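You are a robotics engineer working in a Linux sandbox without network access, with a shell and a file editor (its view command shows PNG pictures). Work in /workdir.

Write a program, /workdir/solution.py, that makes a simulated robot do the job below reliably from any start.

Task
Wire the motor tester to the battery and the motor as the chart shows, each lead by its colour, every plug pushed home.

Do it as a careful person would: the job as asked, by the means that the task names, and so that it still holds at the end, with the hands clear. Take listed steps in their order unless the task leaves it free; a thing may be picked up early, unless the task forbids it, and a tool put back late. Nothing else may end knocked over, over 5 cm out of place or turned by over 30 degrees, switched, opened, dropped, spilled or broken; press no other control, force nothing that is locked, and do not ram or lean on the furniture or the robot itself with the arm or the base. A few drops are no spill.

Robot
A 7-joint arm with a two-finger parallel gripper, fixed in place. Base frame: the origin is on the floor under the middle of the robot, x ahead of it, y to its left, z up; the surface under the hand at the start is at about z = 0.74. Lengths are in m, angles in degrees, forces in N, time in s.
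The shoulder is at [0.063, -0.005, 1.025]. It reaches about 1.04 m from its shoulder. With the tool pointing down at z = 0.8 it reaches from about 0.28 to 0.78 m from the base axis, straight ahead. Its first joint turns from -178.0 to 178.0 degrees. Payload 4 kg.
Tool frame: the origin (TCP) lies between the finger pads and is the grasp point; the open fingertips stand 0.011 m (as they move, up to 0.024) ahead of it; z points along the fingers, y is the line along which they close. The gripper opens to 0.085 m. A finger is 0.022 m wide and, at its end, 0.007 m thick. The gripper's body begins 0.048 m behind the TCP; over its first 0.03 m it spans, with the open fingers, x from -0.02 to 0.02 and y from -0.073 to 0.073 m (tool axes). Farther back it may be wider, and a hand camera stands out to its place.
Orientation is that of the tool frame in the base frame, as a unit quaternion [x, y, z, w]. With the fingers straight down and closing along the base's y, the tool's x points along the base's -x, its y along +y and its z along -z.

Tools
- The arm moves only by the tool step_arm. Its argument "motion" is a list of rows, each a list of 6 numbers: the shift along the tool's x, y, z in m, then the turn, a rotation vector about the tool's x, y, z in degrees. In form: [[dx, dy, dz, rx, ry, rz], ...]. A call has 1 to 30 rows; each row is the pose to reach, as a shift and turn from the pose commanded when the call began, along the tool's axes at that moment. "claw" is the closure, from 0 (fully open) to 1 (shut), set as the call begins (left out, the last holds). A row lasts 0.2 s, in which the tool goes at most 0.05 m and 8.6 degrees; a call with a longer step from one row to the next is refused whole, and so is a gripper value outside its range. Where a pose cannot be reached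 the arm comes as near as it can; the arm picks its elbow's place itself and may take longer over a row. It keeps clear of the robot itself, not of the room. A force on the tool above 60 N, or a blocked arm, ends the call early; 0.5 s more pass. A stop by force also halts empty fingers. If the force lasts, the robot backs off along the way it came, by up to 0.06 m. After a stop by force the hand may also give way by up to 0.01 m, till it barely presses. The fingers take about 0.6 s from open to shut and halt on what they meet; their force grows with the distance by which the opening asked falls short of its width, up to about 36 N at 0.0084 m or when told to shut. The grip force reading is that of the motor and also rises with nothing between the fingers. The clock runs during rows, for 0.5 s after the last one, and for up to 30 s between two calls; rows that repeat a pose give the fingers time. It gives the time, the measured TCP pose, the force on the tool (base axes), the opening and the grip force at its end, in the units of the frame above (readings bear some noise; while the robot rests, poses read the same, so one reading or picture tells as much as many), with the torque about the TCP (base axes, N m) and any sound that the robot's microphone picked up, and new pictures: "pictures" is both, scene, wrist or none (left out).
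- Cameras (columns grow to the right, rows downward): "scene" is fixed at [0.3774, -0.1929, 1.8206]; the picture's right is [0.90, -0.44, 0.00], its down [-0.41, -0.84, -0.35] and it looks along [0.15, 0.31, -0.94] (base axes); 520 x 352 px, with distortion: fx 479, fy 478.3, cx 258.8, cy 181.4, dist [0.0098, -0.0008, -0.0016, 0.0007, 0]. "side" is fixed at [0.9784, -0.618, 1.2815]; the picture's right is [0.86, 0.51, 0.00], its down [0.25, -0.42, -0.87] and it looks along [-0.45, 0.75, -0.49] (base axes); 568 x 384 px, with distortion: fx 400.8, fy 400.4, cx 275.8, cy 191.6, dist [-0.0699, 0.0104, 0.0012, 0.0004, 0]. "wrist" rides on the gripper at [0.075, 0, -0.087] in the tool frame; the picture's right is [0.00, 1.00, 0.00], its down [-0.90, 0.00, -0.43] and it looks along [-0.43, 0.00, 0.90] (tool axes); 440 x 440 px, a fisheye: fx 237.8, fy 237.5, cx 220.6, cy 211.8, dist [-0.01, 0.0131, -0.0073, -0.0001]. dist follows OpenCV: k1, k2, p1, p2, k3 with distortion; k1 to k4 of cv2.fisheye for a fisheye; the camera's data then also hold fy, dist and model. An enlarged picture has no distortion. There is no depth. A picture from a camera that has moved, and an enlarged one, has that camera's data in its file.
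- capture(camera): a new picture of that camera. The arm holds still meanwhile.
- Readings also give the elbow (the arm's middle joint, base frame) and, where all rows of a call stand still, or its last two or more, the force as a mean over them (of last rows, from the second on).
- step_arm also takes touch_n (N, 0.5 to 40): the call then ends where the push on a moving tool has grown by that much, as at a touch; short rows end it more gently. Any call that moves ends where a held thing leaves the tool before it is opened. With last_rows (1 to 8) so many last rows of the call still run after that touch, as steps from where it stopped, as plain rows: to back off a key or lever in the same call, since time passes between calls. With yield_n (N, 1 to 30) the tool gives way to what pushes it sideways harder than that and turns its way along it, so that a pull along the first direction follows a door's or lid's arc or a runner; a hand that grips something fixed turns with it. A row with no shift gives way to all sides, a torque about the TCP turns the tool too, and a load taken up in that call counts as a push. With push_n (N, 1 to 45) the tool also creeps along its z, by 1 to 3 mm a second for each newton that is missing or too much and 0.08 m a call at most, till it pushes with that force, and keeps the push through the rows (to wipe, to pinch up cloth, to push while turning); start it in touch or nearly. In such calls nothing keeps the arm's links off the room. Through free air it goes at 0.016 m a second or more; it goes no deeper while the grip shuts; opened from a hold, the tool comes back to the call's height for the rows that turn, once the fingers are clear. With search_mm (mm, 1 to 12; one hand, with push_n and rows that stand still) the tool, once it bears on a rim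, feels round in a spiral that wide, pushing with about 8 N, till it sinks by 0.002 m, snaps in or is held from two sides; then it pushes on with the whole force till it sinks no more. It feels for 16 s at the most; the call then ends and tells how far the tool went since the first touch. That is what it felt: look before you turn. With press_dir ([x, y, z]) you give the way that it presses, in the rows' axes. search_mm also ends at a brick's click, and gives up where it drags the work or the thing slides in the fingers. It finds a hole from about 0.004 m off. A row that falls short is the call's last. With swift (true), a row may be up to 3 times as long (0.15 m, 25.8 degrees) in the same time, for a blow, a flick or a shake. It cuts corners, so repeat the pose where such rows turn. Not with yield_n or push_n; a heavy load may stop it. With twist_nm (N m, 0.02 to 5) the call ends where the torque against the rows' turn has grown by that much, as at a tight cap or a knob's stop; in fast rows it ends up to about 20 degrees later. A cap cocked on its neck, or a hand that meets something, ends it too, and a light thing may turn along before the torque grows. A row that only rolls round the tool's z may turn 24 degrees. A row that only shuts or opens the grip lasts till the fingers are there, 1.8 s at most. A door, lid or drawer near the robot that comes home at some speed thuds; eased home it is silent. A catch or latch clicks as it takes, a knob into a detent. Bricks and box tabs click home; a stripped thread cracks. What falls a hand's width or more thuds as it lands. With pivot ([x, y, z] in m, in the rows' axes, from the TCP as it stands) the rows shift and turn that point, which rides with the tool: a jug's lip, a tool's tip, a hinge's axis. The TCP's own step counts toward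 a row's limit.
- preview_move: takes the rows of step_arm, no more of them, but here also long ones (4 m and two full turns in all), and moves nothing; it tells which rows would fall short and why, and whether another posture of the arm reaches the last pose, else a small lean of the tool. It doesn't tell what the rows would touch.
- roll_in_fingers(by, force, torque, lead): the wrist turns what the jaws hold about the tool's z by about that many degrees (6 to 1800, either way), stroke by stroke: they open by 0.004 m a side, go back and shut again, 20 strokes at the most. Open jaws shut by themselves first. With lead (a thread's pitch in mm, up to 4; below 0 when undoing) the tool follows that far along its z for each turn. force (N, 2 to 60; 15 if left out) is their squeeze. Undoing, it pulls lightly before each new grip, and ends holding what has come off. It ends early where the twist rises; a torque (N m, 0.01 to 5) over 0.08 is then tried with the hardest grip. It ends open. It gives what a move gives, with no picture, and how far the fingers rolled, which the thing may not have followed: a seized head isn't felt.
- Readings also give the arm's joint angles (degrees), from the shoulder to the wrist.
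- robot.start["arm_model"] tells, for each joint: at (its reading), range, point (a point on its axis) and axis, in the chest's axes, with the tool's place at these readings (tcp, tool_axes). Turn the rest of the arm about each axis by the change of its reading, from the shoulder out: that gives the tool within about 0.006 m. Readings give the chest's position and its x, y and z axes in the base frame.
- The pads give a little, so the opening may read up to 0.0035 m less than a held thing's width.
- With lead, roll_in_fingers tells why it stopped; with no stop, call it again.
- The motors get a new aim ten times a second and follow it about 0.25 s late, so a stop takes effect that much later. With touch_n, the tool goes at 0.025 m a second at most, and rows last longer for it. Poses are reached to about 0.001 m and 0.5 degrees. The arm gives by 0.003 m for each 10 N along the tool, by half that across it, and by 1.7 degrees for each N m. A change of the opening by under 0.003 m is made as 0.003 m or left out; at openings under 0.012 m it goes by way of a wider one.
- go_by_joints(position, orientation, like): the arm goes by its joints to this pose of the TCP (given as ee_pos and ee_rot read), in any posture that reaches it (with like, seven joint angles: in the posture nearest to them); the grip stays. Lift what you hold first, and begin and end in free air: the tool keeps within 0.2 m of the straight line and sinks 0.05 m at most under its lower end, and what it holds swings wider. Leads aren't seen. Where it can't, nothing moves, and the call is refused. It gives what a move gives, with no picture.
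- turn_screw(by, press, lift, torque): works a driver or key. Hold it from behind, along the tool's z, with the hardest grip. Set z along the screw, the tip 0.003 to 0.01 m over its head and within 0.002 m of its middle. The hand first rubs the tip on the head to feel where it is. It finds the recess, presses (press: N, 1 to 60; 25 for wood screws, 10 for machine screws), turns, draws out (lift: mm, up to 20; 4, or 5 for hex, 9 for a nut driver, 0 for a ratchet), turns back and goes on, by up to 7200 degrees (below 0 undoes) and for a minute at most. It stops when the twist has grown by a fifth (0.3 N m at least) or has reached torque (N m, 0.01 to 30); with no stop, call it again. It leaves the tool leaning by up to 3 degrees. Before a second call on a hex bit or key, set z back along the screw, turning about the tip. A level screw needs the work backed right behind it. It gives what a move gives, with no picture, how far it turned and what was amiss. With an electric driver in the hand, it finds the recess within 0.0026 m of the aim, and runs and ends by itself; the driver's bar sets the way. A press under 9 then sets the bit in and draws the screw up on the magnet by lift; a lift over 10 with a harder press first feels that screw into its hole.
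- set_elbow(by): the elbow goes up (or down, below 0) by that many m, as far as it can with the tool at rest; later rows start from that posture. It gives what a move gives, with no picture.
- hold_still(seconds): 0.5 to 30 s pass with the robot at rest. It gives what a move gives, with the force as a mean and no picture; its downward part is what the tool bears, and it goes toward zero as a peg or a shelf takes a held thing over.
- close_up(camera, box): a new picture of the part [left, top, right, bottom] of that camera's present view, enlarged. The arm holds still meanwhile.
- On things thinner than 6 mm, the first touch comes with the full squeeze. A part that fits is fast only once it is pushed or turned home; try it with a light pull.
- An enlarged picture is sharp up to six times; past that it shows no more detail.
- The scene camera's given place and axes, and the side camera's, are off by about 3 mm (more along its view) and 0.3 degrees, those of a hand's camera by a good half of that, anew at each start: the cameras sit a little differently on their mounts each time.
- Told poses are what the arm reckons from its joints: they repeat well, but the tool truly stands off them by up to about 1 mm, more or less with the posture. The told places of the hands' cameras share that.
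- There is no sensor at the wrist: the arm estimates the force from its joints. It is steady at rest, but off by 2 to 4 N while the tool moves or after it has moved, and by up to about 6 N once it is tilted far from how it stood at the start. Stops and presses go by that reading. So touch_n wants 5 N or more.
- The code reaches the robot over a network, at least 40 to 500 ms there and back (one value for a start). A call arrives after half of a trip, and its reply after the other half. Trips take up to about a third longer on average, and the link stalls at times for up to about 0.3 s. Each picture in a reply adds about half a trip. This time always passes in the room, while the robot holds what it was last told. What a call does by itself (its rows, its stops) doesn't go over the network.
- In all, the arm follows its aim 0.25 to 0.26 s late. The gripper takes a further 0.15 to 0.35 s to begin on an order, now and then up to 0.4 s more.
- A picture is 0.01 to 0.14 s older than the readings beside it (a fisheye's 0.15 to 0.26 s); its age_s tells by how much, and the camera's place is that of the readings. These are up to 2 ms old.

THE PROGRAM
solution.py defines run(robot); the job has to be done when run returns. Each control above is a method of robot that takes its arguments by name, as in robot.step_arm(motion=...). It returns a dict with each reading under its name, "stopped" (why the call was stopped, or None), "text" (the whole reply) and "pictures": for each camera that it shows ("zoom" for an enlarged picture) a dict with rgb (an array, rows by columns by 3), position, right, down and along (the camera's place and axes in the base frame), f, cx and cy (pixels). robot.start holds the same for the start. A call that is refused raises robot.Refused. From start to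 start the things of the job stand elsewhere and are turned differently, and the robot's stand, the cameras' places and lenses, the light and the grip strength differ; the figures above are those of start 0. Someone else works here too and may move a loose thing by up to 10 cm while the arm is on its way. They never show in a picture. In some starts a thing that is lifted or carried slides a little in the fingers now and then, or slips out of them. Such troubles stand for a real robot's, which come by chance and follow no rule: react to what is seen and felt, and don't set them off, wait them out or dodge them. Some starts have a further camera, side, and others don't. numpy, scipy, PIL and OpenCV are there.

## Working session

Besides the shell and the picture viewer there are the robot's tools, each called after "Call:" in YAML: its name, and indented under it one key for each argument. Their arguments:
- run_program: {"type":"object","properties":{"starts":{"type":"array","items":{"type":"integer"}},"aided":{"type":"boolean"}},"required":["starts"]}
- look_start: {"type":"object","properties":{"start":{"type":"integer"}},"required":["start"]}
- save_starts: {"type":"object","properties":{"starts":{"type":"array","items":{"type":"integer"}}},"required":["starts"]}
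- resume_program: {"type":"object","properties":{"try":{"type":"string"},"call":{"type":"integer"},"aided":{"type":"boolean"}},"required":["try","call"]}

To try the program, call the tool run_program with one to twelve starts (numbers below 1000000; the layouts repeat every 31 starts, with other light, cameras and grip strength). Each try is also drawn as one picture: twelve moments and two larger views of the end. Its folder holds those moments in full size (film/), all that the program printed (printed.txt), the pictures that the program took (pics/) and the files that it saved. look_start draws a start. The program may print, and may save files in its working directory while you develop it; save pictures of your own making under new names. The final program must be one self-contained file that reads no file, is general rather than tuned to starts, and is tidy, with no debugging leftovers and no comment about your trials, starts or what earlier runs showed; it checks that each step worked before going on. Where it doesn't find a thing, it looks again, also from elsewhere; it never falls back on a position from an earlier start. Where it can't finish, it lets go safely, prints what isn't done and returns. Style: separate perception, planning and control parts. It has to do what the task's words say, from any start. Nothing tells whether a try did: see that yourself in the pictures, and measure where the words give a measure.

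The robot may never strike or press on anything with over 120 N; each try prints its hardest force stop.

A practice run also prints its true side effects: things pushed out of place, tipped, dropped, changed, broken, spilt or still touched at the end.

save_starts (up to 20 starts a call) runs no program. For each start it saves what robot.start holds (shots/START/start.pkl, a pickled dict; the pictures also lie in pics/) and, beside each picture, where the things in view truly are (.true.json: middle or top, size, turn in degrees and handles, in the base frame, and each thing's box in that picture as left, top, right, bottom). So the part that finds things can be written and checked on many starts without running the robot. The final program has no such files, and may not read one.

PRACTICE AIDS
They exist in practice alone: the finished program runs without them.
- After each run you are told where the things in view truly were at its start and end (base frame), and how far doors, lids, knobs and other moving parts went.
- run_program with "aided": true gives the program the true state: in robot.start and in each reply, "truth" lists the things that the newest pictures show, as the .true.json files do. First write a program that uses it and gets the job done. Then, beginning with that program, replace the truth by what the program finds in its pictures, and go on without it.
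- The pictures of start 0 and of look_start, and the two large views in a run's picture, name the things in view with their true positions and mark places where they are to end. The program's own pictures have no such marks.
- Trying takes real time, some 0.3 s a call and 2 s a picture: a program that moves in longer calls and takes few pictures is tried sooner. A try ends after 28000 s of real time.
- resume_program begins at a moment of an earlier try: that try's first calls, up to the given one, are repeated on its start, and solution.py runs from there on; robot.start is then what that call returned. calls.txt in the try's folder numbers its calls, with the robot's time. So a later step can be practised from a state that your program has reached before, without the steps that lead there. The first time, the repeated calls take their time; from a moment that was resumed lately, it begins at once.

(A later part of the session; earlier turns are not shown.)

Call:
run_program:
  starts: [3047,3048,3049,3050,3051,3052,3053,3054,3055,3056,3057,3058]

```text
start 3047: the program ran to its end; ended at 963 s after 453 calls; force stops 0; side effects: none; picture: runs/056_start3047/film.png
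truly, at the start (base frame, m): black lead middle [0.372, 0.519, 0.743]; black plug middle [0.247, 0.626, 0.746], turned 77.0 degrees; black plug middle [0.498, 0.412, 0.746], turned 153.0 degrees; red lead middle [0.354, 0.435, 0.743]; red plug middle [0.204, 0.526, 0.746], turned -124.0 degrees; red plug middle [0.506, 0.348, 0.746], turned 65.0 degrees; blue lead middle [0.717, 0.218, 0.743]; blue plug middle [0.61, 0.328, 0.746], turned -142.0 degrees; blue plug middle [0.827, 0.112, 0.746], turned 54.0 degrees; yellow lead middle [0.606, 0.239, 0.743]; yellow plug middle [0.469, 0.307, 0.746], turned -102.0 degrees; yellow plug middle [0.737, 0.163, 0.746], turned 43.0 degrees; orange lead middle [0.582, 0.086, 0.743]; orange plug middle [0.446, 0.157, 0.746], turned 62.0 degrees; orange plug middle [0.715, 0.012, 0.746], turned -122.0 degrees
truly, at the end (base frame, m): black lead middle [0.47, 0.435, 0.803]; black plug middle [0.492, 0.532, 0.78], turned -152.0 degrees; black plug middle [0.537, 0.411, 0.774], turned 135.0 degrees; red lead middle [0.439, 0.497, 0.799]; red plug middle [0.412, 0.612, 0.78], turned 14.0 degrees; red plug middle [0.512, 0.436, 0.774], turned -42.0 degrees; blue lead middle [0.583, 0.268, 0.763]; blue plug middle [0.57, 0.377, 0.774], turned 108.0 degrees; blue plug middle [0.7, 0.248, 0.774], turned -45.0 degrees; yellow lead middle [0.609, 0.24, 0.766]; yellow plug middle [0.595, 0.353, 0.774], turned 163.0 degrees; yellow plug middle [0.725, 0.223, 0.774], turned -44.0 degrees; orange lead middle [0.633, 0.214, 0.768]; orange plug middle [0.619, 0.328, 0.774], turned 166.0 degrees; orange plug middle [0.749, 0.198, 0.774], turned -34.0 degrees; wiring chart middle [0.695, 0.604, 0.873], turned -45.0 degrees

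start 3048: the program ran to its end; ended at 820 s after 465 calls; force stops 0; side effects: none; picture: runs/056_start3048/film.png
truly, at the start (base frame, m): black lead middle [0.288, 0.513, 0.743]; black plug middle [0.208, 0.657, 0.746], turned 58.0 degrees; black plug middle [0.367, 0.368, 0.746], turned 140.0 degrees; red lead middle [0.242, 0.578, 0.744]; red plug middle [0.127, 0.71, 0.746], turned -156.0 degrees; red plug middle [0.362, 0.45, 0.746], turned -158.0 degrees; blue lead middle [0.63, 0.181, 0.743]; blue plug middle [0.514, 0.28, 0.746], turned -129.0 degrees; blue plug middle [0.75, 0.085, 0.746], turned 50.0 degrees; yellow lead middle [0.419, 0.126, 0.743]; yellow plug middle [0.339, 0.256, 0.746], turned -149.0 degrees; yellow plug middle [0.5, -0.004, 0.746], turned -146.0 degrees; orange lead middle [0.549, 0.059, 0.743]; orange plug middle [0.429, 0.154, 0.746], turned 51.0 degrees; orange plug middle [0.666, -0.039, 0.746], turned -133.0 degrees
truly, at the end (base frame, m): black lead middle [0.375, 0.412, 0.795]; black plug middle [0.386, 0.496, 0.78], turned 76.0 degrees; black plug middle [0.431, 0.375, 0.774], turned -37.0 degrees; red lead middle [0.323, 0.459, 0.802]; red plug middle [0.305, 0.577, 0.78], turned -16.0 degrees; red plug middle [0.406, 0.4, 0.774], turned -38.0 degrees; blue lead middle [0.479, 0.229, 0.764]; blue plug middle [0.464, 0.342, 0.774], turned 154.0 degrees; blue plug middle [0.594, 0.212, 0.774], turned -41.0 degrees; yellow lead middle [0.502, 0.204, 0.768]; yellow plug middle [0.489, 0.317, 0.774], turned -57.0 degrees; yellow plug middle [0.619, 0.187, 0.774], turned -104.0 degrees; orange lead middle [0.528, 0.178, 0.767]; orange plug middle [0.513, 0.293, 0.774], turned -176.0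 degrees; orange plug middle [0.643, 0.163, 0.774], turned -22.0 degrees

start 3049: the program ran to its end; ended at 813 s after 417 calls; force stops 0; side effects: none; picture: runs/056_start3049/film.png
truly, at the start (base frame, m): black lead middle [0.383, 0.348, 0.744]; black plug middle [0.317, 0.5, 0.746], turned 19.0 degrees; black plug middle [0.448, 0.197, 0.746], turned -157.0 degrees; red lead middle [0.379, 0.418, 0.743]; red plug middle [0.234, 0.516, 0.746], turned -127.0 degrees; red plug middle [0.526, 0.323, 0.746], turned 61.0 degrees; blue lead middle [0.711, 0.114, 0.743]; blue plug middle [0.591, 0.209, 0.746], turned -129.0 degrees; blue plug middle [0.833, 0.022, 0.746], turned 53.0 degrees; yellow lead middle [0.605, 0.048, 0.743]; yellow plug middle [0.545, 0.188, 0.746], turned -163.0 degrees; yellow plug middle [0.666, -0.093, 0.746], turned 61.0 degrees; orange lead middle [0.674, -0.021, 0.744]; orange plug middle [0.547, 0.065, 0.746], turned -34.0 degrees; orange plug middle [0.796, -0.111, 0.746], turned -125.0 degrees
truly, at the end (base frame, m): black lead middle [0.516, 0.341, 0.798]; black plug middle [0.528, 0.426, 0.78], turned 30.0 degrees; black plug middle [0.572, 0.305, 0.774], turned -39.0 degrees; red lead middle [0.464, 0.389, 0.801]; red plug middle [0.447, 0.506, 0.78], turned -15.0 degrees; red plug middle [0.547, 0.33, 0.774], turned -57.0 degrees; blue lead middle [0.622, 0.16, 0.761]; blue plug middle [0.605, 0.271, 0.774], turned 129.0 degrees; blue plug middle [0.735, 0.141, 0.774], turned 128.0 degrees; yellow lead middle [0.649, 0.135, 0.767]; yellow plug middle [0.63, 0.247, 0.774], turned -43.0 degrees; yellow plug middle [0.76, 0.117, 0.774], turned 135.0 degrees; orange lead middle [0.67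, 0.106, 0.775]; orange plug middle [0.655, 0.222, 0.774], turned -45.0 degrees; orange plug middle [0.785, 0.092, 0.774], turned -46.0 degrees; wiring chart middle [0.695, 0.523, 0.873], turned -44.0 degrees
The black plug for the battery: something is in the fingers' way.

start 3050: the program ran to its end; ended at 767 s after 411 calls; force stops 0; side effects: none; picture: runs/056_start3050/film.png
truly, at the start (base frame, m): black lead middle [0.348, 0.548, 0.743]; black plug middle [0.251, 0.681, 0.746], turned 43.0 degrees; black plug middle [0.434, 0.408, 0.746], turned 6.0 degrees; red lead middle [0.394, 0.476, 0.744]; red plug middle [0.245, 0.567, 0.746], turned 61.0 degrees; red plug middle [0.545, 0.387, 0.746], turned -129.0 degrees; blue lead middle [0.497, 0.18, 0.743]; blue plug middle [0.405, 0.301, 0.746], turned -130.0 degrees; blue plug middle [0.591, 0.061, 0.746], turned 64.0 degrees; yellow lead middle [0.747, 0.196, 0.743]; yellow plug middle [0.624, 0.286, 0.746], turned -127.0 degrees; yellow plug middle [0.871, 0.106, 0.746], turned -126.0 degrees; orange lead middle [0.563, 0.148, 0.745]; orange plug middle [0.423, 0.199, 0.746], turned -8.0 degrees; orange plug middle [0.671, 0.047, 0.746], turned 52.0 degrees
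truly, at the end (base frame, m): black lead middle [0.475, 0.443, 0.806]; black plug middle [0.492, 0.532, 0.78], turned -15.0 degrees; black plug middle [0.537, 0.411, 0.774], turned -3.0 degrees; red lead middle [0.429, 0.494, 0.803]; red plug middle [0.411, 0.612, 0.78], turned -15.0 degrees; red plug middle [0.512, 0.436, 0.774], turned 106.0 degrees; blue lead middle [0.585, 0.264, 0.768]; blue plug middle [0.57, 0.377, 0.774], turned 131.0 degrees; blue plug middle [0.7, 0.247, 0.774], turned -28.0 degrees; yellow lead middle [0.61, 0.241, 0.762]; yellow plug middle [0.595, 0.353, 0.774], turned 136.0 degrees; yellow plug middle [0.725, 0.223, 0.774], turned 163.0 degrees; orange lead middle [0.635, 0.213, 0.766]; orange plug middle [0.619, 0.328, 0.774], turned -45.0 degrees; orange plug middle [0.749, 0.198, 0.774], turned -44.0 degrees

start 3051: the program ran to its end; ended at 938 s after 590 calls; force stops 0; side effects: none; picture: runs/056_start3051/film.png
truly, at the start (base frame, m): black lead middle [0.386, 0.543, 0.743]; black plug middle [0.264, 0.654, 0.746], turned 75.0 degrees; black plug middle [0.508, 0.432, 0.746], turned 151.0 degrees; red lead middle [0.289, 0.546, 0.743]; red plug middle [0.202, 0.698, 0.746], turned -153.0 degrees; red plug middle [0.38, 0.397, 0.746], turned 36.0 degrees; blue lead middle [0.658, 0.223, 0.743]; blue plug middle [0.567, 0.346, 0.746], turned -144.0 degrees; blue plug middle [0.753, 0.103, 0.746], turned 38.0 degrees; yellow lead middle [0.557, 0.243, 0.743]; yellow plug middle [0.443, 0.345, 0.746], turned -133.0 degrees; yellow plug middle [0.672, 0.142, 0.746], turned -131.0 degrees; orange lead middle [0.538, 0.146, 0.743]; orange plug middle [0.426, 0.251, 0.746], turned 46.0 degrees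; orange plug middle [0.646, 0.038, 0.746], turned -138.0 degrees
truly, at the end (base frame, m): black lead middle [0.434, 0.469, 0.798]; black plug middle [0.457, 0.567, 0.78], turned -150.0 degrees; black plug middle [0.501, 0.446, 0.774], turned 135.0 degrees; red lead middle [0.398, 0.532, 0.799]; red plug middle [0.376, 0.648, 0.78], turned 14.0 degrees; red plug middle [0.476, 0.471, 0.774], turned 120.0 degrees; blue lead middle [0.551, 0.3, 0.763]; blue plug middle [0.535, 0.413, 0.774], turned 39.0 degrees; blue plug middle [0.665, 0.283, 0.774], turned 163.0 degrees; yellow lead middle [0.597, 0.285, 0.764]; yellow plug middle [0.559, 0.388, 0.774], turned 135.0 degrees; yellow plug middle [0.689, 0.258, 0.774], turned 135.0 degrees; orange lead middle [0.598, 0.249, 0.767]; orange plug middle [0.584, 0.363, 0.774], turned -175.0 degrees; orange plug middle [0.714, 0.233, 0.774], turned 13.0 degrees; wiring chart middle [0.709, 0.525, 0.873], turned -41.0 degrees
The yellow plug for the tester: the plug does not go in.
The black plug for the tester: something is in the fingers' way.

start 3052: the program ran to its end; ended at 879 s after 433 calls; force stops 0; side effects: none; picture: runs/056_start3052/film.png
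truly, at the start (base frame, m): black lead middle [0.354, 0.399, 0.743]; black plug middle [0.235, 0.514, 0.746], turned 73.0 degrees; black plug middle [0.472, 0.285, 0.746], turned 149.0 degrees; red lead middle [0.255, 0.376, 0.743]; red plug middle [0.118, 0.485, 0.746], turned -131.0 degrees; red plug middle [0.395, 0.271, 0.746], turned 58.0 degrees; blue lead middle [0.719, 0.083, 0.743]; blue plug middle [0.608, 0.189, 0.746], turned -134.0 degrees; blue plug middle [0.834, -0.018, 0.746], turned 48.0 degrees; yellow lead middle [0.606, 0.068, 0.743]; yellow plug middle [0.494, 0.172, 0.746], turned -134.0 degrees; yellow plug middle [0.718, -0.036, 0.746], turned -132.0 degrees; orange lead middle [0.528, -0.003, 0.743]; orange plug middle [0.418, 0.104, 0.746], turned 45.0 degrees; orange plug middle [0.635, -0.112, 0.746], turned -139.0 degrees
truly, at the end (base frame, m): black lead middle [0.439, 0.341, 0.791]; black plug middle [0.457, 0.426, 0.78], turned 148.0 degrees; black plug middle [0.501, 0.305, 0.774], turned -46.0 degrees; red lead middle [0.393, 0.387, 0.8]; red plug middle [0.376, 0.506, 0.78], turned -14.0 degrees; red plug middle [0.476, 0.33, 0.774], turned 0.0 degrees; blue lead middle [0.55, 0.159, 0.765]; blue plug middle [0.535, 0.271, 0.774], turned -45.0 degrees; blue plug middle [0.665, 0.141, 0.774], turned -11.0 degrees; yellow lead middle [0.573, 0.134, 0.766]; yellow plug middle [0.559, 0.247, 0.774], turned 136.0 degrees; yellow plug middle [0.689, 0.117, 0.774], turned 5.0 degrees; orange lead middle [0.598, 0.108, 0.768]; orange plug middle [0.584, 0.222, 0.774], turned 67.0 degrees; orange plug middle [0.714, 0.092, 0.774], turned 11.0 degrees; wiring chart middle [0.699, 0.399, 0.873], turned -48.0 degrees

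start 3053: the program ran to its end; ended at 774 s after 442 calls; force stops 0; side effects: none; picture: runs/056_start3053/film.png
truly, at the start (base frame, m): black lead middle [0.375, 0.505, 0.744]; black plug middle [0.239, 0.598, 0.746], turned 47.0 degrees; black plug middle [0.509, 0.408, 0.746], turned -124.0 degrees; red lead middle [0.272, 0.593, 0.743]; red plug middle [0.178, 0.74, 0.746], turned -150.0 degrees; red plug middle [0.371, 0.448, 0.746], turned 38.0 degrees; blue lead middle [0.673, 0.255, 0.743]; blue plug middle [0.567, 0.364, 0.746], turned -137.0 degrees; blue plug middle [0.784, 0.148, 0.746], turned 45.0 degrees; yellow lead middle [0.474, 0.249, 0.748]; yellow plug middle [0.362, 0.347, 0.746], turned 57.0 degrees; yellow plug middle [0.544, 0.118, 0.746], turned -162.0 degrees; orange lead middle [0.467, 0.186, 0.743]; orange plug middle [0.335, 0.263, 0.746], turned 50.0 degrees; orange plug middle [0.597, 0.107, 0.746], turned -108.0 degrees
truly, at the end (base frame, m): black lead middle [0.403, 0.514, 0.804]; black plug middle [0.422, 0.602, 0.78], turned -15.0 degrees; black plug middle [0.466, 0.482, 0.774], turned 154.0 degrees; red lead middle [0.368, 0.572, 0.795]; red plug middle [0.341, 0.683, 0.78], turned 45.0 degrees; red plug middle [0.441, 0.506, 0.774], turned 37.0 degrees; blue lead middle [0.515, 0.336, 0.764]; blue plug middle [0.499, 0.448, 0.774], turned 178.0 degrees; blue plug middle [0.629, 0.318, 0.774], turned -38.0 degrees; yellow lead middle [0.541, 0.309, 0.768]; yellow plug middle [0.524, 0.423, 0.774], turned -45.0 degrees; yellow plug middle [0.654, 0.293, 0.774], turned -45.0 degrees; orange lead middle [0.563, 0.284, 0.768]; orange plug middle [0.549, 0.399, 0.774], turned 75.0 degrees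; orange plug middle [0.679, 0.269, 0.774], turned 26.0 degrees; wiring chart middle [0.702, 0.603, 0.873], turned -56.0 degrees

start 3054: the program ran to its end; ended at 748 s after 368 calls; force stops 0; side effects: none; picture: runs/056_start3054/film.png
truly, at the start (base frame, m): black lead middle [0.322, 0.578, 0.744]; black plug middle [0.18, 0.658, 0.746], turned -119.0 degrees; black plug middle [0.445, 0.477, 0.746], turned 35.0 degrees; red lead middle [0.329, 0.545, 0.743]; red plug middle [0.232, 0.691, 0.746], turned -149.0 degrees; red plug middle [0.433, 0.404, 0.746], turned -171.0 degrees; blue lead middle [0.634, 0.257, 0.743]; blue plug middle [0.522, 0.362, 0.746], turned -134.0 degrees; blue plug middle [0.749, 0.156, 0.746], turned 48.0 degrees; yellow lead middle [0.456, 0.208, 0.743]; yellow plug middle [0.341, 0.308, 0.746], turned -132.0 degrees; yellow plug middle [0.572, 0.108, 0.746], turned -130.0 degrees; orange lead middle [0.606, 0.16, 0.743]; orange plug middle [0.478, 0.243, 0.746], turned 56.0 degrees; orange plug middle [0.732, 0.072, 0.746], turned -128.0 degrees
truly, at the end (base frame, m): black lead middle [0.44, 0.478, 0.807]; black plug middle [0.457, 0.567, 0.78], turned -15.0 degrees; black plug middle [0.501, 0.446, 0.774], turned 4.0 degrees; red lead middle [0.398, 0.532, 0.799]; red plug middle [0.376, 0.648, 0.78], turned 14.0 degrees; red plug middle [0.476, 0.471, 0.774], turned -26.0 degrees; blue lead middle [0.55, 0.3, 0.765]; blue plug middle [0.535, 0.413, 0.774], turned -49.0 degrees; blue plug middle [0.665, 0.283, 0.774], turned -40.0 degrees; yellow lead middle [0.573, 0.275, 0.769]; yellow plug middle [0.559, 0.388, 0.774], turned -88.0 degrees; yellow plug middle [0.689, 0.258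, 0.774], turned -15.0 degrees; orange lead middle [0.598, 0.249, 0.767]; orange plug middle [0.584, 0.363, 0.774], turned -84.0 degrees; orange plug middle [0.714, 0.233, 0.774], turned 123.0 degrees; wiring chart middle [0.636, 0.634, 0.873], turned -35.0 degrees

start 3055: the program ran to its end; ended at 1194 s after 546 calls; force stops 0; side effects: none; picture: runs/056_start3055/film.png
truly, at the start (base frame, m): black lead middle [0.448, 0.374, 0.745]; black plug middle [0.366, 0.515, 0.746], turned -60.0 degrees; black plug middle [0.552, 0.242, 0.746], turned -164.0 degrees; red lead middle [0.498, 0.282, 0.743]; red plug middle [0.381, 0.412, 0.746], turned -141.0 degrees; red plug middle [0.618, 0.155, 0.746], turned 48.0 degrees; blue lead middle [0.721, 0.052, 0.743]; blue plug middle [0.586, 0.126, 0.746], turned -123.0 degrees; blue plug middle [0.858, -0.016, 0.746], turned 63.0 degrees; yellow lead middle [0.61, 0.113, 0.744]; yellow plug middle [0.474, 0.18, 0.746], turned 90.0 degrees; yellow plug middle [0.75, 0.059, 0.746], turned -129.0 degrees; orange lead middle [0.629, -0.063, 0.743]; orange plug middle [0.501, 0.021, 0.746], turned 56.0 degrees; orange plug middle [0.754, -0.15, 0.746], turned -128.0 degrees
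truly, at the end (base frame, m): black lead middle [0.464, 0.29, 0.79]; black plug middle [0.492, 0.39, 0.78], turned 10.0 degrees; black plug middle [0.537, 0.269, 0.774], turned -27.0 degrees; red lead middle [0.424, 0.353, 0.803]; red plug middle [0.412, 0.471, 0.78], turned -150.0 degrees; red plug middle [0.512, 0.294, 0.774], turned 135.0 degrees; blue lead middle [0.585, 0.123, 0.765]; blue plug middle [0.57, 0.236, 0.774], turned 136.0 degrees; blue plug middle [0.7, 0.106, 0.774], turned -37.0 degrees; yellow lead middle [0.61, 0.097, 0.772]; yellow plug middle [0.595, 0.211, 0.774], turned 149.0 degrees; yellow plug middle [0.725, 0.081, 0.774], turned 135.0 degrees; orange lead middle [0.633, 0.072, 0.772]; orange plug middle [0.619, 0.186, 0.774], turned 91.0 degrees; orange plug middle [0.749, 0.057, 0.774], turned 11.0 degrees; wiring chart middle [0.768, 0.371, 0.873], turned -44.0 degrees
The blue plug for the tester: something is in the fingers' way.

start 3056: the program ran to its end; ended at 806 s after 421 calls; force stops 0; side effects: none; picture: runs/056_start3056/film.png
truly, at the start (base frame, m): black lead middle [0.342, 0.375, 0.743]; black plug middle [0.23, 0.495, 0.746], turned 70.0 degrees; black plug middle [0.455, 0.254, 0.746], turned 146.0 degrees; red lead middle [0.263, 0.343, 0.743]; red plug middle [0.152, 0.478, 0.746], turned -143.0 degrees; red plug middle [0.378, 0.211, 0.746], turned 46.0 degrees; blue lead middle [0.708, 0.091, 0.743]; blue plug middle [0.588, 0.185, 0.746], turned -129.0 degrees; blue plug middle [0.832, 0.002, 0.746], turned 54.0 degrees; yellow lead middle [0.61, 0.016, 0.743]; yellow plug middle [0.496, 0.117, 0.746], turned 93.0 degrees; yellow plug middle [0.728, -0.083, 0.746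], turned 145.0 degrees; orange lead middle [0.615, 0.019, 0.744]; orange plug middle [0.543, 0.151, 0.746], turned -143.0 degrees; orange plug middle [0.688, -0.113, 0.746], turned 31.0 degrees
truly, at the end (base frame, m): black lead middle [0.475, 0.34, 0.809]; black plug middle [0.457, 0.426, 0.78], turned 29.0 degrees; black plug middle [0.501, 0.305, 0.774], turned -44.0 degrees; red lead middle [0.394, 0.388, 0.803]; red plug middle [0.376, 0.506, 0.78], turned -16.0 degrees; red plug middle [0.476, 0.329, 0.774], turned -30.0 degrees; blue lead middle [0.55, 0.159, 0.766]; blue plug middle [0.535, 0.271, 0.774], turned -48.0 degrees; blue plug middle [0.665, 0.141, 0.774], turned -44.0 degrees; yellow lead middle [0.573, 0.134, 0.769]; yellow plug middle [0.559, 0.247, 0.774], turned -124.0 degrees; yellow plug middle [0.689, 0.117, 0.774], turned -33.0 degrees; orange lead middle [0.6, 0.107, 0.771]; orange plug middle [0.584, 0.222, 0.774], turned -45.0 degrees; orange plug middle [0.714, 0.092, 0.774], turned -46.0 degrees; wiring chart middle [0.731, 0.399, 0.873], turned -56.0 degrees

start 3057: the program ran to its end; ended at 1097 s after 563 calls; force stops 0; side effects: none; picture: runs/056_start3057/film.png
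truly, at the start (base frame, m): black lead middle [0.301, 0.584, 0.743]; black plug middle [0.199, 0.714, 0.746], turned 65.0 degrees; black plug middle [0.403, 0.455, 0.746], turned 141.0 degrees; red lead middle [0.213, 0.431, 0.743]; red plug middle [0.127, 0.584, 0.746], turned -153.0 degrees; red plug middle [0.302, 0.281, 0.746], turned 35.0 degrees; blue lead middle [0.551, 0.254, 0.743]; blue plug middle [0.417, 0.329, 0.746], turned 65.0 degrees; blue plug middle [0.687, 0.184, 0.746], turned -32.0 degrees; yellow lead middle [0.644, 0.206, 0.743]; yellow plug middle [0.55, 0.327, 0.746], turned -142.0 degrees; yellow plug middle [0.738, 0.086, 0.746], turned -149.0 degrees; orange lead middle [0.538, 0.085, 0.743]; orange plug middle [0.404, 0.158, 0.746], turned 61.0 degrees; orange plug middle [0.67, 0.008, 0.746], turned -123.0 degrees
truly, at the end (base frame, m): black lead middle [0.405, 0.444, 0.792]; black plug middle [0.421, 0.532, 0.78], turned -15.0 degrees; black plug middle [0.466, 0.411, 0.774], turned 108.0 degrees; red lead middle [0.358, 0.494, 0.803]; red plug middle [0.341, 0.612, 0.78], turned -16.0 degrees; red plug middle [0.441, 0.436, 0.774], turned -28.0 degrees; blue lead middle [0.52, 0.261, 0.772]; blue plug middle [0.499, 0.378, 0.774], turned 135.0 degrees; blue plug middle [0.629, 0.248, 0.774], turned 132.0 degrees; yellow lead middle [0.54, 0.238, 0.768]; yellow plug middle [0.524, 0.353, 0.774], turned -48.0 degrees; yellow plug middle [0.654, 0.223, 0.774], turned -71.0 degrees; orange lead middle [0.562, 0.214, 0.772]; orange plug middle [0.549, 0.328, 0.774], turned -124.0 degrees; orange plug middle [0.679, 0.198, 0.774], turned 9.0 degrees

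start 3058: the program ran to its end; ended at 911 s after 421 calls; force stops 0; side effects: none; picture: runs/056_start3058/film.png
truly, at the start (base frame, m): black lead middle [0.338, 0.481, 0.743]; black plug middle [0.205, 0.578, 0.746], turned 81.0 degrees; black plug middle [0.471, 0.383, 0.746], turned 157.0 degrees; red lead middle [0.281, 0.332, 0.743]; red plug middle [0.185, 0.478, 0.746], turned -149.0 degrees; red plug middle [0.38, 0.188, 0.746], turned 39.0 degrees; blue lead middle [0.628, 0.199, 0.743]; blue plug middle [0.527, 0.314, 0.746], turned -139.0 degrees; blue plug middle [0.728, 0.083, 0.746], turned 48.0 degrees; yellow lead middle [0.614, 0.114, 0.743]; yellow plug middle [0.491, 0.206, 0.746], turned -128.0 degrees; yellow plug middle [0.737, 0.023, 0.746], turned -126.0 degrees; orange lead middle [0.572, 0.251, 0.748]; orange plug middle [0.439, 0.325, 0.746], turned -121.0 degrees; orange plug middle [0.705, 0.176, 0.746], turned 55.0 degrees
truly, at the end (base frame, m): black lead middle [0.471, 0.414, 0.806]; black plug middle [0.457, 0.496, 0.78], turned 31.0 degrees; black plug middle [0.501, 0.375, 0.774], turned -38.0 degrees; red lead middle [0.394, 0.459, 0.803]; red plug middle [0.376, 0.577, 0.78], turned -15.0 degrees; red plug middle [0.477, 0.4, 0.774], turned -17.0 degrees; blue lead middle [0.552, 0.228, 0.765]; blue plug middle [0.535, 0.342, 0.774], turned -36.0 degrees; blue plug middle [0.665, 0.212, 0.774], turned -50.0 degrees; yellow lead middle [0.573, 0.204, 0.77]; yellow plug middle [0.559, 0.317, 0.774], turned -71.0 degrees; yellow plug middle [0.689, 0.187, 0.774], turned 1.0 degrees; orange lead middle [0.605, 0.174, 0.768]; orange plug middle [0.584, 0.293, 0.774], turned 136.0 degrees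; orange plug middle [0.714, 0.163, 0.774], turned 135.0 degrees; wiring chart middle [0.658, 0.512, 0.873], turned -49.0 degrees
```

```bash
cd /workdir && cat src/40_control.py src/50_job.py
```

```text
# ======================================================================================
# Control
# ======================================================================================

class Arm:
    """Moves the robot, takes its pictures, and keeps its latest readings."""

    def __init__(self, robot):
        self.robot = robot
        self.kinematics = Kinematics(robot.start)
        self.calibration = Calibration(np.zeros(7), Pose(np.zeros(3), np.eye(3)))
        self.pops = 0  # how often a plug has been heard to come out
        self.note(robot.start)
        self.wrist = View(robot.start["pictures"]["wrist"])
        self.mount = Pose(self.pose.local(self.wrist.pose.p), self.pose.R.T @ self.wrist.pose.R)

    def note(self, reply):
        self.joints = np.array(reply["joint angles"])
        told = Pose(np.array(reply["ee_pos"]), Rotation.from_quat(reply["ee_rot"]).as_matrix())
        self.pose = self.kinematics.drift(self.joints, self.calibration.joints).then(told)
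        self.width = reply["width"]
        self.stopped = reply["stopped"]
        self.heard = " ".join(line for line in reply["text"].splitlines() if line.startswith("heard"))
        self.pops += "pop" in self.heard
        self.steady = False

    def rows(self, poses):
        """The poses as shifts and turns from the present one."""
        return [[*self.pose.local(pose.p).tolist(), *turn_between(self.pose.R, pose.R).tolist()] for pose in poses]

    def follow(self, poses, **options):
        """Goes along the poses, and tells whether nothing stopped the arm."""
        for first in range(0, len(poses), 20):
            self.note(self.robot.step_arm(motion=self.rows(poses[first:first + 20]), **options))
            if self.stopped:
                return False
        return True

    def move(self, pose, step=0.03, **options):
        """Goes straight to the pose, and tells whether nothing stopped the arm."""
        return self.follow(straight(self.pose, pose, step) + [pose], **options)

    def grip(self, opening):
        self.note(self.robot.step_arm(motion=[[0.0] * 6], claw=1 - opening / FULL_OPENING))

    def swing(self, route):
        """Goes by the joints to the high pose of a route, and tells whether the robot found a way."""
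        try:
            self.note(self.robot.go_by_joints(position=route.high.p.tolist(), like=route.posture.tolist(),
                                              orientation=Rotation.from_matrix(route.high.R).as_quat().tolist()))
        except self.robot.Refused:
            return False
        return True

    def close_up(self, point, radius):
        """An enlarged picture from the hand's camera of what lies within the radius round a point."""
        if not self.steady:
            self.note(self.robot.hold_still(seconds=0.5))
            self.steady = True
        local = self.mount.local(self.pose.local(point))
        size = self.wrist.rgb.shape[0]
        half = round(np.clip(self.wrist.focal[0] * math.atan2(radius, np.linalg.norm(local)), size / 12, size / 2))
        u, v = np.clip(self.wrist.pixels(local).round(), half, size - half).astype(int).tolist()
        reply = self.robot.close_up(camera="wrist", box=[u - half, v - half, u + half, v + half])
        view = View(reply["pictures"]["zoom"], self.joints)
        view.pose = self.calibration.corrected(self.kinematics, view)
        return view

    def push(self, plug, force, **options):
        """Pushes a plug, which is given in the tool frame, along its pin."""
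        self.note(self.robot.step_arm(motion=[[0.0] * 6] * 10, push_n=force, **options,
                                      press_dir=plug.R[:, 0].tolist(), pivot=plug.apply([PIN_LENGTH, 0, 0]).tolist()))


# ======================================================================================
# The job
# ======================================================================================

HOME = 3.5 * MM  # the most that a plug which has snapped in may seem to stand out
LATCHED = 9 * MM  # the same, as long as no plug has been heard to pop out since
GENTLE, FIRM, HARD = 12, 24, 30  # forces (N): the limit in carrying, the push for a plug, and for a stiff one


class Job:
    """Looks, plans and moves by turns, until every plug is seen to be home."""

    def __init__(self, robot):
        self.arm = Arm(robot)
        self.reach = Reach(self.arm.kinematics)
        self.bench = None
        self.snapped = {}  # for each socket whose plug has snapped in, the number of pops until then
        self.tried = []  # the places reached for since the last plug was seated
        self.failures = 0  # the steps that have failed since then
        self.strain = 0  # the signs, since then, that a lead is tangled

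    # ---- Getting about -----------------------------------------------------------------

    def rise(self):
        """Lifts the hand to where it can swing; if a lead hangs on the fingers, slackens it and sheds it."""
        low = self.arm.pose
        if low.p[2] < TRAVEL_HEIGHT - 0.01 and not self.arm.move(self.reach.high_pose(low), step=0.04):
            self.arm.move(low.shifted((self.arm.pose.p - low.p) / 2))
            self.arm.grip(FULL_OPENING)
            self.arm.move(self.reach.high_pose(low), touch_n=GENTLE)
            self.arm.grip(20 * MM)

    def travel(self, routes):
        """Takes the best of the routes for which the robot finds a way, and gives it."""
        for route in by_cost(routes)[:30]:
            self.rise()
            if self.arm.swing(route):
                if not self.arm.stopped and np.linalg.norm(route.goal.p - route.high.p) > 2 * MM:
                    self.arm.move(route.goal, step=0.04)
                if self.arm.stopped:
                    raise Trouble(f"the arm was stopped: {self.arm.stopped}")
                return route
        raise Trouble("the arm finds no way there")

    def choose(self, options):
        """Takes the best of the routes that head the options, and gives the rest of its option."""
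        taken = self.travel([option[0] for option in options])
        return next(option[1:] for option in options if option[0] is taken)

    def look(self, eye, target, heading=None):
        """Brings the camera to about the eye, and tells whether that worked."""
        heading = heading_of(eye - target) if heading is None else heading
        try:
            self.travel(plan_view(self.reach, self.arm.joints, self.arm.mount, eye, target, heading))
        except Trouble:
            return False
        return True

    # ---- Looking -----------------------------------------------------------------------

    def search_devices(self):
        """Looks round until the sockets of all three devices are seen, and gives their rough poses."""
        rings, looks = [], 0
        for radius, azimuth in itertools.product((0.37, 0.45, 0.3), (25, -10, 60, -45, 95)):
            row = level(azimuth) * (radius + 0.25) + (TABLE + 0.03) * UP
            if self.look(level(azimuth) * radius + (TABLE + 0.35) * UP, row):
                for side in (-0.24, -0.08, 0.08, 0.24):
                    rings += find_rings(self.arm.close_up(row + side * level(azimuth + 90), 0.13))
                looks += 1
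                poses = match_devices(rings, lenient=looks > 2)
                if poses:
                    return poses
        raise Trouble("the tester, the battery and the motor are not all to be found")

    def measure_bench(self):
        """Looks at each device from several sides, which also calibrates the camera and the joints."""
        rough, rings = self.search_devices(), []
        centres = {name: pose.apply(socket_places(name).mean(axis=0)) for name, pose in rough.items()}
        names = ("motor", "tester", "battery")
        for side, ahead, height in ((0.07, 0.17, 0.25), (0.02, 0.16, 0.19), (0.12, 0.2, 0.22)):
            for name, sign in itertools.product(names, (1, -1)):
                if self.look(rough[name].apply([sign * side, -ahead, height]), centres[name]):
                    rings += find_rings(self.arm.close_up(centres[name], 0.105))
            for heading in heading_of(rough["battery"].R[:, 1]) + np.array([60, -60]):
                if self.look(centres["battery"] + side * level(heading) + 0.2 * UP, centres["battery"], heading):
                    rings += find_rings(self.arm.close_up(centres["battery"], 0.08))
            poses, calibration, sure = refine_devices(rough, rings, self.arm.kinematics)
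            names = [name for name in rough if sure[name] < 2]
            if not names:
                break
        for name in names:
            if name != "battery" or not sure[name]:
                raise Trouble(f"the sockets of the {name} can't be made out")
        self.arm.calibration, self.bench = calibration, Bench(poses)

    def read_wiring(self):
        """Reads from the chart which colour belongs in each socket, from another place if need be."""
        bench = self.bench
        for eye in ((-0.05, -0.15, 0.34), (0.1, -0.05, 0.36), (-0.1, -0.18, 0.34), (-0.1, 0, 0.32), (0.05, 0, 0.32)):
            if self.look(bench.frame.apply(eye), bench.chart.apply([0, 0, 0.17])):
                tiles = [self.arm.close_up(bench.chart.apply([x, 0, 0.17]), 0.13) for x in (-0.19, 0, 0.19)]
                reading = read_chart(tiles, bench.chart)
                if reading:
                    bench.wiring, middle = reading
                    bench.chart = bench.chart.shifted(middle * bench.chart.R[:, 0])
                    return
        raise Trouble("the chart can't be read")

    def overlook(self, x):
        """A sight from above on the table before the devices, round x along their row, or None."""
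        area = self.bench.frame.shifted(self.bench.frame.R @ [x, -0.11, 0])
        if not self.look(area.apply([0, -0.01, 0.4]), area.apply([0, -0.01, 0]), self.bench.facing):
            return None
        tiles = [self.arm.close_up(area.apply(corner), 0.14) for corner in grid((-0.125, 0.125), (0.08, -0.1), (0,))]
        return from_above(tiles, area, (0.32, 0.22))

    def survey(self, needed):
        """The leads that are not done, and the sights that were taken until the loose plugs of those needed showed."""
        bench, leads, sights = self.bench, {}, []
        plugs, cable = ({colour: [] for colour in bench.open_colours()} for _ in range(2))
        for x in np.array([0.19, -0.19, 0.37, 0]) * bench.side(needed[0]) - 0.02:
            sight = self.overlook(x)
            if sight is None:
                continue
            sights.append(sight)
            for colour in plugs:
                plugs[colour] += find_plugs(sight, colour, bench.fixtures())
                cable[colour] += find_cable(sight, colour, bench.fixtures())
                if plugs[colour] or cable[colour]:
                    leads[colour] = trace_lead(plugs[colour], cable[colour], bench.root(colour))
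            if all(colour in leads and all(map(leads[colour].shows, leads[colour].loose)) for colour in needed):
                break
        return leads, sights

    def inspect(self, colour, piece, transfer):
        """The piece as it lies now, from two close views, and those sights."""
        sights = []
        for pose in transfer.lookouts():
            if sights and not self.arm.move(pose):
                raise Trouble(f"the arm was stopped: {self.arm.stopped}")
            sights.append(Sight(self.arm.close_up(piece.middle, 0.055)))
        seen = find_plugs(sights[0], colour, self.bench.devices)[:1] if piece.is_plug else []
        piece = max((fit_piece(sights, colour, guess) for guess in [piece, *seen]), key=lambda fit: fit.match)
        if piece.match < 0.45:
            raise Trouble("the lead is not where it seemed to be")
        return piece, sights

    def is_home(self, index, out):
        """Whether a plug that seems to stand out so far is home, by what has been heard of it."""
        return (out is not None and index in self.snapped
                and out <= (LATCHED if self.snapped[index] == self.arm.pops else HOME))

    def examine(self, indices):
        """How far those plugs stand out that are not home in these sockets of one device; None for an empty one."""
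        bench = self.bench
        target = np.mean([bench.sockets[k].seat.at(-0.025) for k in indices], axis=0)
        upright = bench.sockets[indices[0]].upright
        back, height, heading = (0.2, 0.17, None) if upright else (0.04, 0.21, bench.facing)
        readings = {k: [] for k in indices}
        for aside in (0, 0.06, -0.06):
            if readings and self.look(target + bench.frame.R @ [aside, -back, height], target, heading):
                sight = Sight(self.arm.close_up(target, 0.1))
                for k in readings:
                    readings[k].append(stand_out(sight, bench.wiring[k], bench.sockets[k].seat))
                readings = {k: outs for k, outs in readings.items() if not self.is_home(k, outs[0])}
        faults = {}
        for k, outs in readings.items():
            seen = [out for out in outs if out is not None]
            present = len(seen) > (0 if k in self.snapped else len(outs) / 2)
            faults[k] = np.median(seen) if present else None
        return {k: out for k, out in faults.items() if readings[k] and not self.is_home(k, out)}

    # ---- Handling ----------------------------------------------------------------------

    def grasp(self, pose, opening, radius, leeway=2.5 * MM):
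        """Sets the open fingers down from above, feeling their way, and shuts them on a piece."""
        self.arm.follow(straight(self.arm.pose, pose.shifted(HOVER * UP)), claw=1 - opening / FULL_OPENING)
        if not self.arm.stopped and self.arm.move(pose.shifted(0.02 * UP), step=0.005, touch_n=GENTLE):
            self.arm.move(pose, step=0.004, touch_n=GENTLE)
        if np.linalg.norm(self.arm.pose.p - pose.p) > leeway:
            raise Trouble("something is in the fingers' way")
        self.arm.grip(0)
        if not -3 * MM < self.arm.width - 2 * radius < 1.8 * MM:
            raise Trouble(f"the fingers shut to {self.arm.width / MM:.1f} mm instead of {2 * radius / MM:.1f} mm")

    def let_go(self):
        """Opens the fingers a little and draws them back."""
        self.arm.grip(20 * MM)
        self.arm.move(self.arm.pose.shifted(-0.04 * self.arm.pose.R[:, 2]), step=0.015)

    def take(self, colour, errands, sights):
        """Takes hold for the best of the errands and gives its transfer, or gives None if there is no way to.

        The more steps have been in vain, the more awkward a grip it puts up with, even a finger on another cable.
        """
        limit = 40 + 20 * max(self.failures, len(self.tried) - 6)
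        errands = [errand for errand in errands if tries_at(self.tried, errand.piece.middle) < 2 + self.failures // 4]
        options = plan_takes(self.reach, self.arm.joints, errands, sights, limit)
        if not options:
            return None
        errand, transfer = self.choose(options)
        self.tried.append(errand.piece.middle)
        piece, sights = self.inspect(colour, errand.piece, transfer)
        transfer = best_transfer(self.reach, self.arm.joints, self.arm.pose, errand.plan(piece, sights), limit + 30)
        if transfer is not None:
            leeway = (2.5 + min(self.failures, 2)) * MM
            self.grasp(transfer.tool(transfer.lying), transfer.grip.opening, piece.radius, leeway)
        return transfer

    def put_back(self, transfer):
        """Takes what the fingers still hold back along its way, down to the table."""
        if self.arm.width > 1 * MM:
            way = transfer.way_back()
            nearest = np.argmin([np.linalg.norm(pose.p - self.arm.pose.p) for pose in way])
            if self.arm.move(way[nearest], step=0.008):
                self.arm.follow(way[nearest:], touch_n=GENTLE)

    def carry(self, transfer):
        """Carries the plug that was just taken to before its socket, and gives its pose in the tool frame."""
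        held = self.arm.pose.inverse().then(frame_of(transfer.lying))
        held = Pose(held.p * [1, 0, 1], transfer.grip.tool().R.T)
        if not self.arm.follow([frame_of(state).then(held.inverse()) for state in transfer.carry], touch_n=GENTLE):
            if self.arm.width < 1 * MM:
                raise Trouble("the plug slipped out of the fingers")
            self.strain += 2
            raise Trouble("the lead is caught on something")
        return held

    def insert(self, held, seat):
        """Sets the plug in the fingers before its socket, feels for the hole, and pushes until it snaps in."""
        before = seat.shifted(-(PIN_LENGTH + 3 * MM) * seat.R[:, 0]).then(held.inverse())

        def short():
            return -seat.local(self.arm.pose.then(held).p)[0]

        for search in (4, 7):
            for _ in range(2):
                self.arm.move(before, step=0.005)
            self.arm.push(held, FIRM, search_mm=search)
            sank = "sank" in (self.arm.stopped or "")
            if sank and "snap" not in self.arm.heard and 1 * MM < short() < 12 * MM:
                self.arm.push(held, HARD)
            if "snap" in self.arm.heard and short() < 8 * MM:
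                return
            if short() < (1 * MM if sank else 13 * MM):
                break
        raise Trouble("the plug does not go in")

    def drag(self, colour, end, leads, sights):
        """Lays an end of a lead in the open, and tells whether there was a way to take hold for that."""
        transfer = self.take(colour, plan_drags(self.bench, leads, colour, end, sights, self.tried), sights)
        if transfer is not None:
            if not self.arm.follow([transfer.tool(state) for state in transfer.carry], touch_n=GENTLE):
                self.put_back(transfer)
            self.let_go()
        return transfer is not None

    def regrip(self, index, out):
        """Takes hold of a plug that is in its socket, and gives a transfer whose way back leads to the table."""
        pose, transfer = self.choose(plan_regrips(self.reach, self.arm.joints, self.bench.without(index), index, out))
        self.grasp(pose, transfer.grip.opening, PLUG_RADIUS)
        return transfer

    def unplug(self, index, transfer):
        """Pulls out the plug that the fingers hold, and lays it on the table."""
        self.bench.seated.discard(index)
        self.snapped.pop(index, None)
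        self.put_back(transfer)
        self.let_go()

    def leave_seated(self, index):
        """Lets go of a plug that has just snapped in."""
        self.bench.seated.add(index)
        self.snapped[index] = self.arm.pops
        self.tried, self.failures, self.strain = [], 0, 0
        self.let_go()

    # ---- Wiring ------------------------------------------------------------------------

    def attempt(self, index, tidy):
        """Seats a plug in a socket, or else clears the way for that; if tidy, also for the plugs after it."""
        bench, colour = self.bench, self.bench.wiring[index]
        others = bench.open_colours() if tidy and bench.root(colour) is None else []
        leads, sights = self.survey([colour, *others])
        if colour not in leads:
            raise Trouble("the lead is not to be found")
        if tidy and any(self.drag(*end, leads, sights) for end in ends_to_clear(bench, index, leads)):
            return
        lead, transfer = leads[colour], None
        end = end_for(bench, index, lead)
        if lead.shows(end):
            plan = functools.partial(plan_plugging, bench, colour, bench.sockets[index], lead.ends[1 - end])
            transfer = self.take(colour, [Errand(lead.plugs[end], plan)], sights)
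        if transfer is not None:
            self.plug_in(index, transfer)
        elif not self.drag(colour, end, leads, sights):
            raise Trouble("there is no way to take hold of the lead")

    def plug_in(self, index, transfer):
        """Seats the plug that was just taken; if that fails, lays it back and looks whether it stuck in the socket."""
        try:
            self.insert(self.carry(transfer), frame_of(transfer.goal))
        except Trouble:
            self.put_back(transfer)
            self.let_go()
            out = self.examine([index]).get(index)
            if out is None:
                raise
            self.mend(index, out)
        else:
            self.leave_seated(index)

    def mend(self, index, out):
        """Draws back a plug that stands out of its socket and seats it afresh; if that fails, lays it on the table."""
        transfer = self.regrip(index, out)
        try:
            self.insert(transfer.grip.tool().inverse(), frame_of(transfer.goal))
        except Trouble:
            self.unplug(index, transfer)
            raise
        self.leave_seated(index)

    def untangle(self, index):
        """Unplugs the other end of a socket's lead, and draws the whole lead out from where it is caught."""
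        bench, colour, partner = self.bench, self.bench.wiring[index], self.bench.partner(index)
        self.strain = 0
        if partner in bench.seated:
            self.unplug(partner, self.regrip(partner, 0))
        leads, sights = self.survey([colour])
        if colour in leads:
            own = end_for(bench, index, leads[colour])
            for end in (own, 1 - own):
                if self.drag(colour, 1 - end, leads | {colour: leads[colour].near(end)}, sights):
                    break

    def guarded(self, step, index, *arguments):
        """Makes a step for a socket; if that fails, says so and lets go."""
        try:
            step(index, *arguments)
        except (Trouble, self.arm.robot.Refused) as trouble:
            print(f"The {self.bench.name(index)}: {trouble}.")
            self.failures += 1
            self.strain += 1
            self.let_go()

    def wire(self):
        """Seats all the plugs and checks them, and gives the sockets that are not done."""
        bench, faults = self.bench, {}
        order = plan_order(bench, self.survey(bench.open_colours())[0])
        for _ in range(4):
            for index, out in faults.items():
                self.snapped.pop(index, None)
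                if out is None:
                    bench.seated.discard(index)
                else:
                    bench.seated.add(index)
                    self.guarded(self.mend, index, out)
            attempts = Counter()
            while todo := [k for k in order if k not in bench.seated and attempts[k] < 12]:
                attempts[todo[0]] += 1
                self.guarded(self.attempt, todo[0], attempts[todo[0]] <= 8)
                if self.strain >= 8:
                    self.guarded(self.untangle, todo[0])
            faults = {}
            for name in DEVICES:
                faults |= self.examine([k for k, socket in enumerate(bench.sockets) if socket.device == name])
            if not faults:
                break
        return faults

    def run(self):
        try:
            self.measure_bench()
            self.read_wiring()
            self.arm.grip(20 * MM)
            for index in self.wire():
                print(f"Not done: the {self.bench.name(index)} is not home.")
        except (Trouble, self.arm.robot.Refused) as trouble:
            print(f"Not done: the wiring, as {trouble}.")
            self.let_go()
        self.rise()


def run(robot):
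    Job(robot).run()
```

View /workdir/runs/056_start3051/film.png

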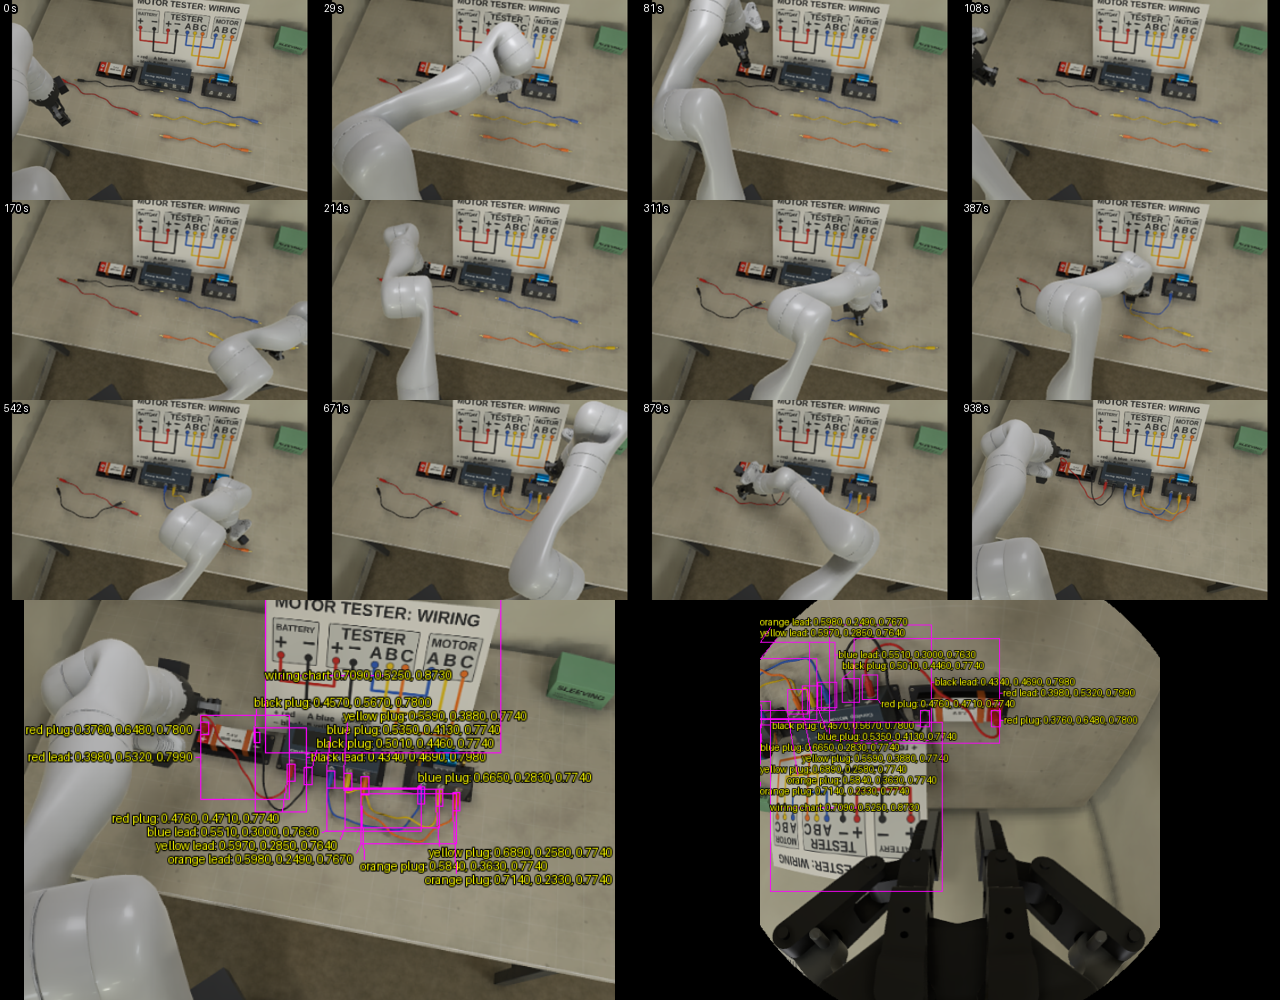

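```bash
cd /workdir && ls runs/056_start3051 runs/056_start3051/film && head -5 runs/056_start3051/calls.txt | cut -c1-300 && for d in runs/056_*; do echo "$d: $(cat $d/printed.txt | tr '\n' '|')"; grep -c -i -E "thud|left the|slip" $d/calls.txt; done; cat src/24_chart.py
```

```text
runs/056_start3051:
calls.txt
film
film.png
pics
printed.txt
solution.py

runs/056_start3051/film:
00_0s.png
01_29s.png
02_81s.png
03_108s.png
04_170s.png
05_214s.png
06_311s.png
07_387s.png
08_542s.png
09_671s.png
10_879s.png
11_938s.png
1 5.5 s go_by_joints
2 6.5 s hold_still
3 6.6 s close_up
4 6.7 s close_up
5 6.8 s close_up
runs/056_start3047: 
0
runs/056_start3048: 
0
runs/056_start3049: The black plug for the battery: something is in the fingers' way.|
0
runs/056_start3050: 
0
runs/056_start3051: The yellow plug for the tester: the plug does not go in.|The black plug for the tester: something is in the fingers' way.|
0
runs/056_start3052: 
0
runs/056_start3053: 
0
runs/056_start3054: 
0
runs/056_start3055: The blue plug for the tester: something is in the fingers' way.|
0
runs/056_start3056: 
0
runs/056_start3057: 
0
runs/056_start3058: 
0
# ---- The chart -------------------------------------------------------------------------

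def read_chart(views, plane):
    """The colours of the lines that leave the chart's sockets from left to right, and their middle's x; or None.

    The sockets stand in the order of those on the bench: battery, tester, motor.
    """
    sights, readings = [Sight(view) for view in views], []
    across = np.arange(-0.36, 0.36, MM)
    for slope, height in itertools.product(np.arange(-0.16, 0.17, 0.04), np.arange(0.06, 0.3, 3 * MM)):
        points = plane.apply(np.column_stack([across, 0 * across, height + slope * across]))
        ink = np.max([[sight.shows(colour, points) for colour in COLOURS] for sight in sights], axis=0)
        edges = np.flatnonzero(np.diff(ink.sum(axis=0) > 0.5, prepend=False, append=False)).reshape(-1, 2)
        edges = [(a, b) for a, b in edges if 2 <= b - a <= 18]
        lines = [COLOURS[ink[:, a:b].sum(axis=1).argmax()] for a, b in edges]
        for k in range(len(lines) - 9):
            row = tuple(lines[k:k + 10])
            if sorted(row[2:7]) == sorted(row[:2] + row[7:]) == sorted(COLOURS):
                readings.append((row, across[(edges[k][0] + edges[k + 9][1]) // 2]))
    for row, count in Counter(row for row, _ in readings).items():
        if count >= 8 and count > 0.8 * len(readings):
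            return row, np.median([middle for _, middle in readings])
    return None
```

```bash
cd /workdir && cat > tmp/ends.py <<'EOF'
import sys, glob, cv2, numpy as np
run = sys.argv[1]
tiles = []
for d in sorted(glob.glob(f'runs/{run}_*')):
    f = sorted(glob.glob(d + '/film/*.png'))[-1]
    im = cv2.imread(f)
    im = cv2.resize(im, (520, 352), interpolation=cv2.INTER_AREA)
    cv2.putText(im, d[-4:], (5, 340), 0, 0.7, (0, 255, 255), 2)
    tiles.append(im)
while len(tiles) % 3: tiles.append(tiles[0] * 0)
cv2.imwrite('tmp/ends.png', np.vstack([np.hstack(tiles[k:k + 3]) for k in range(0, len(tiles), 3)]))
EOF
python tmp/ends.py 056 && cp solution.py tmp/final_v7.py
```

```text
(no output)
```

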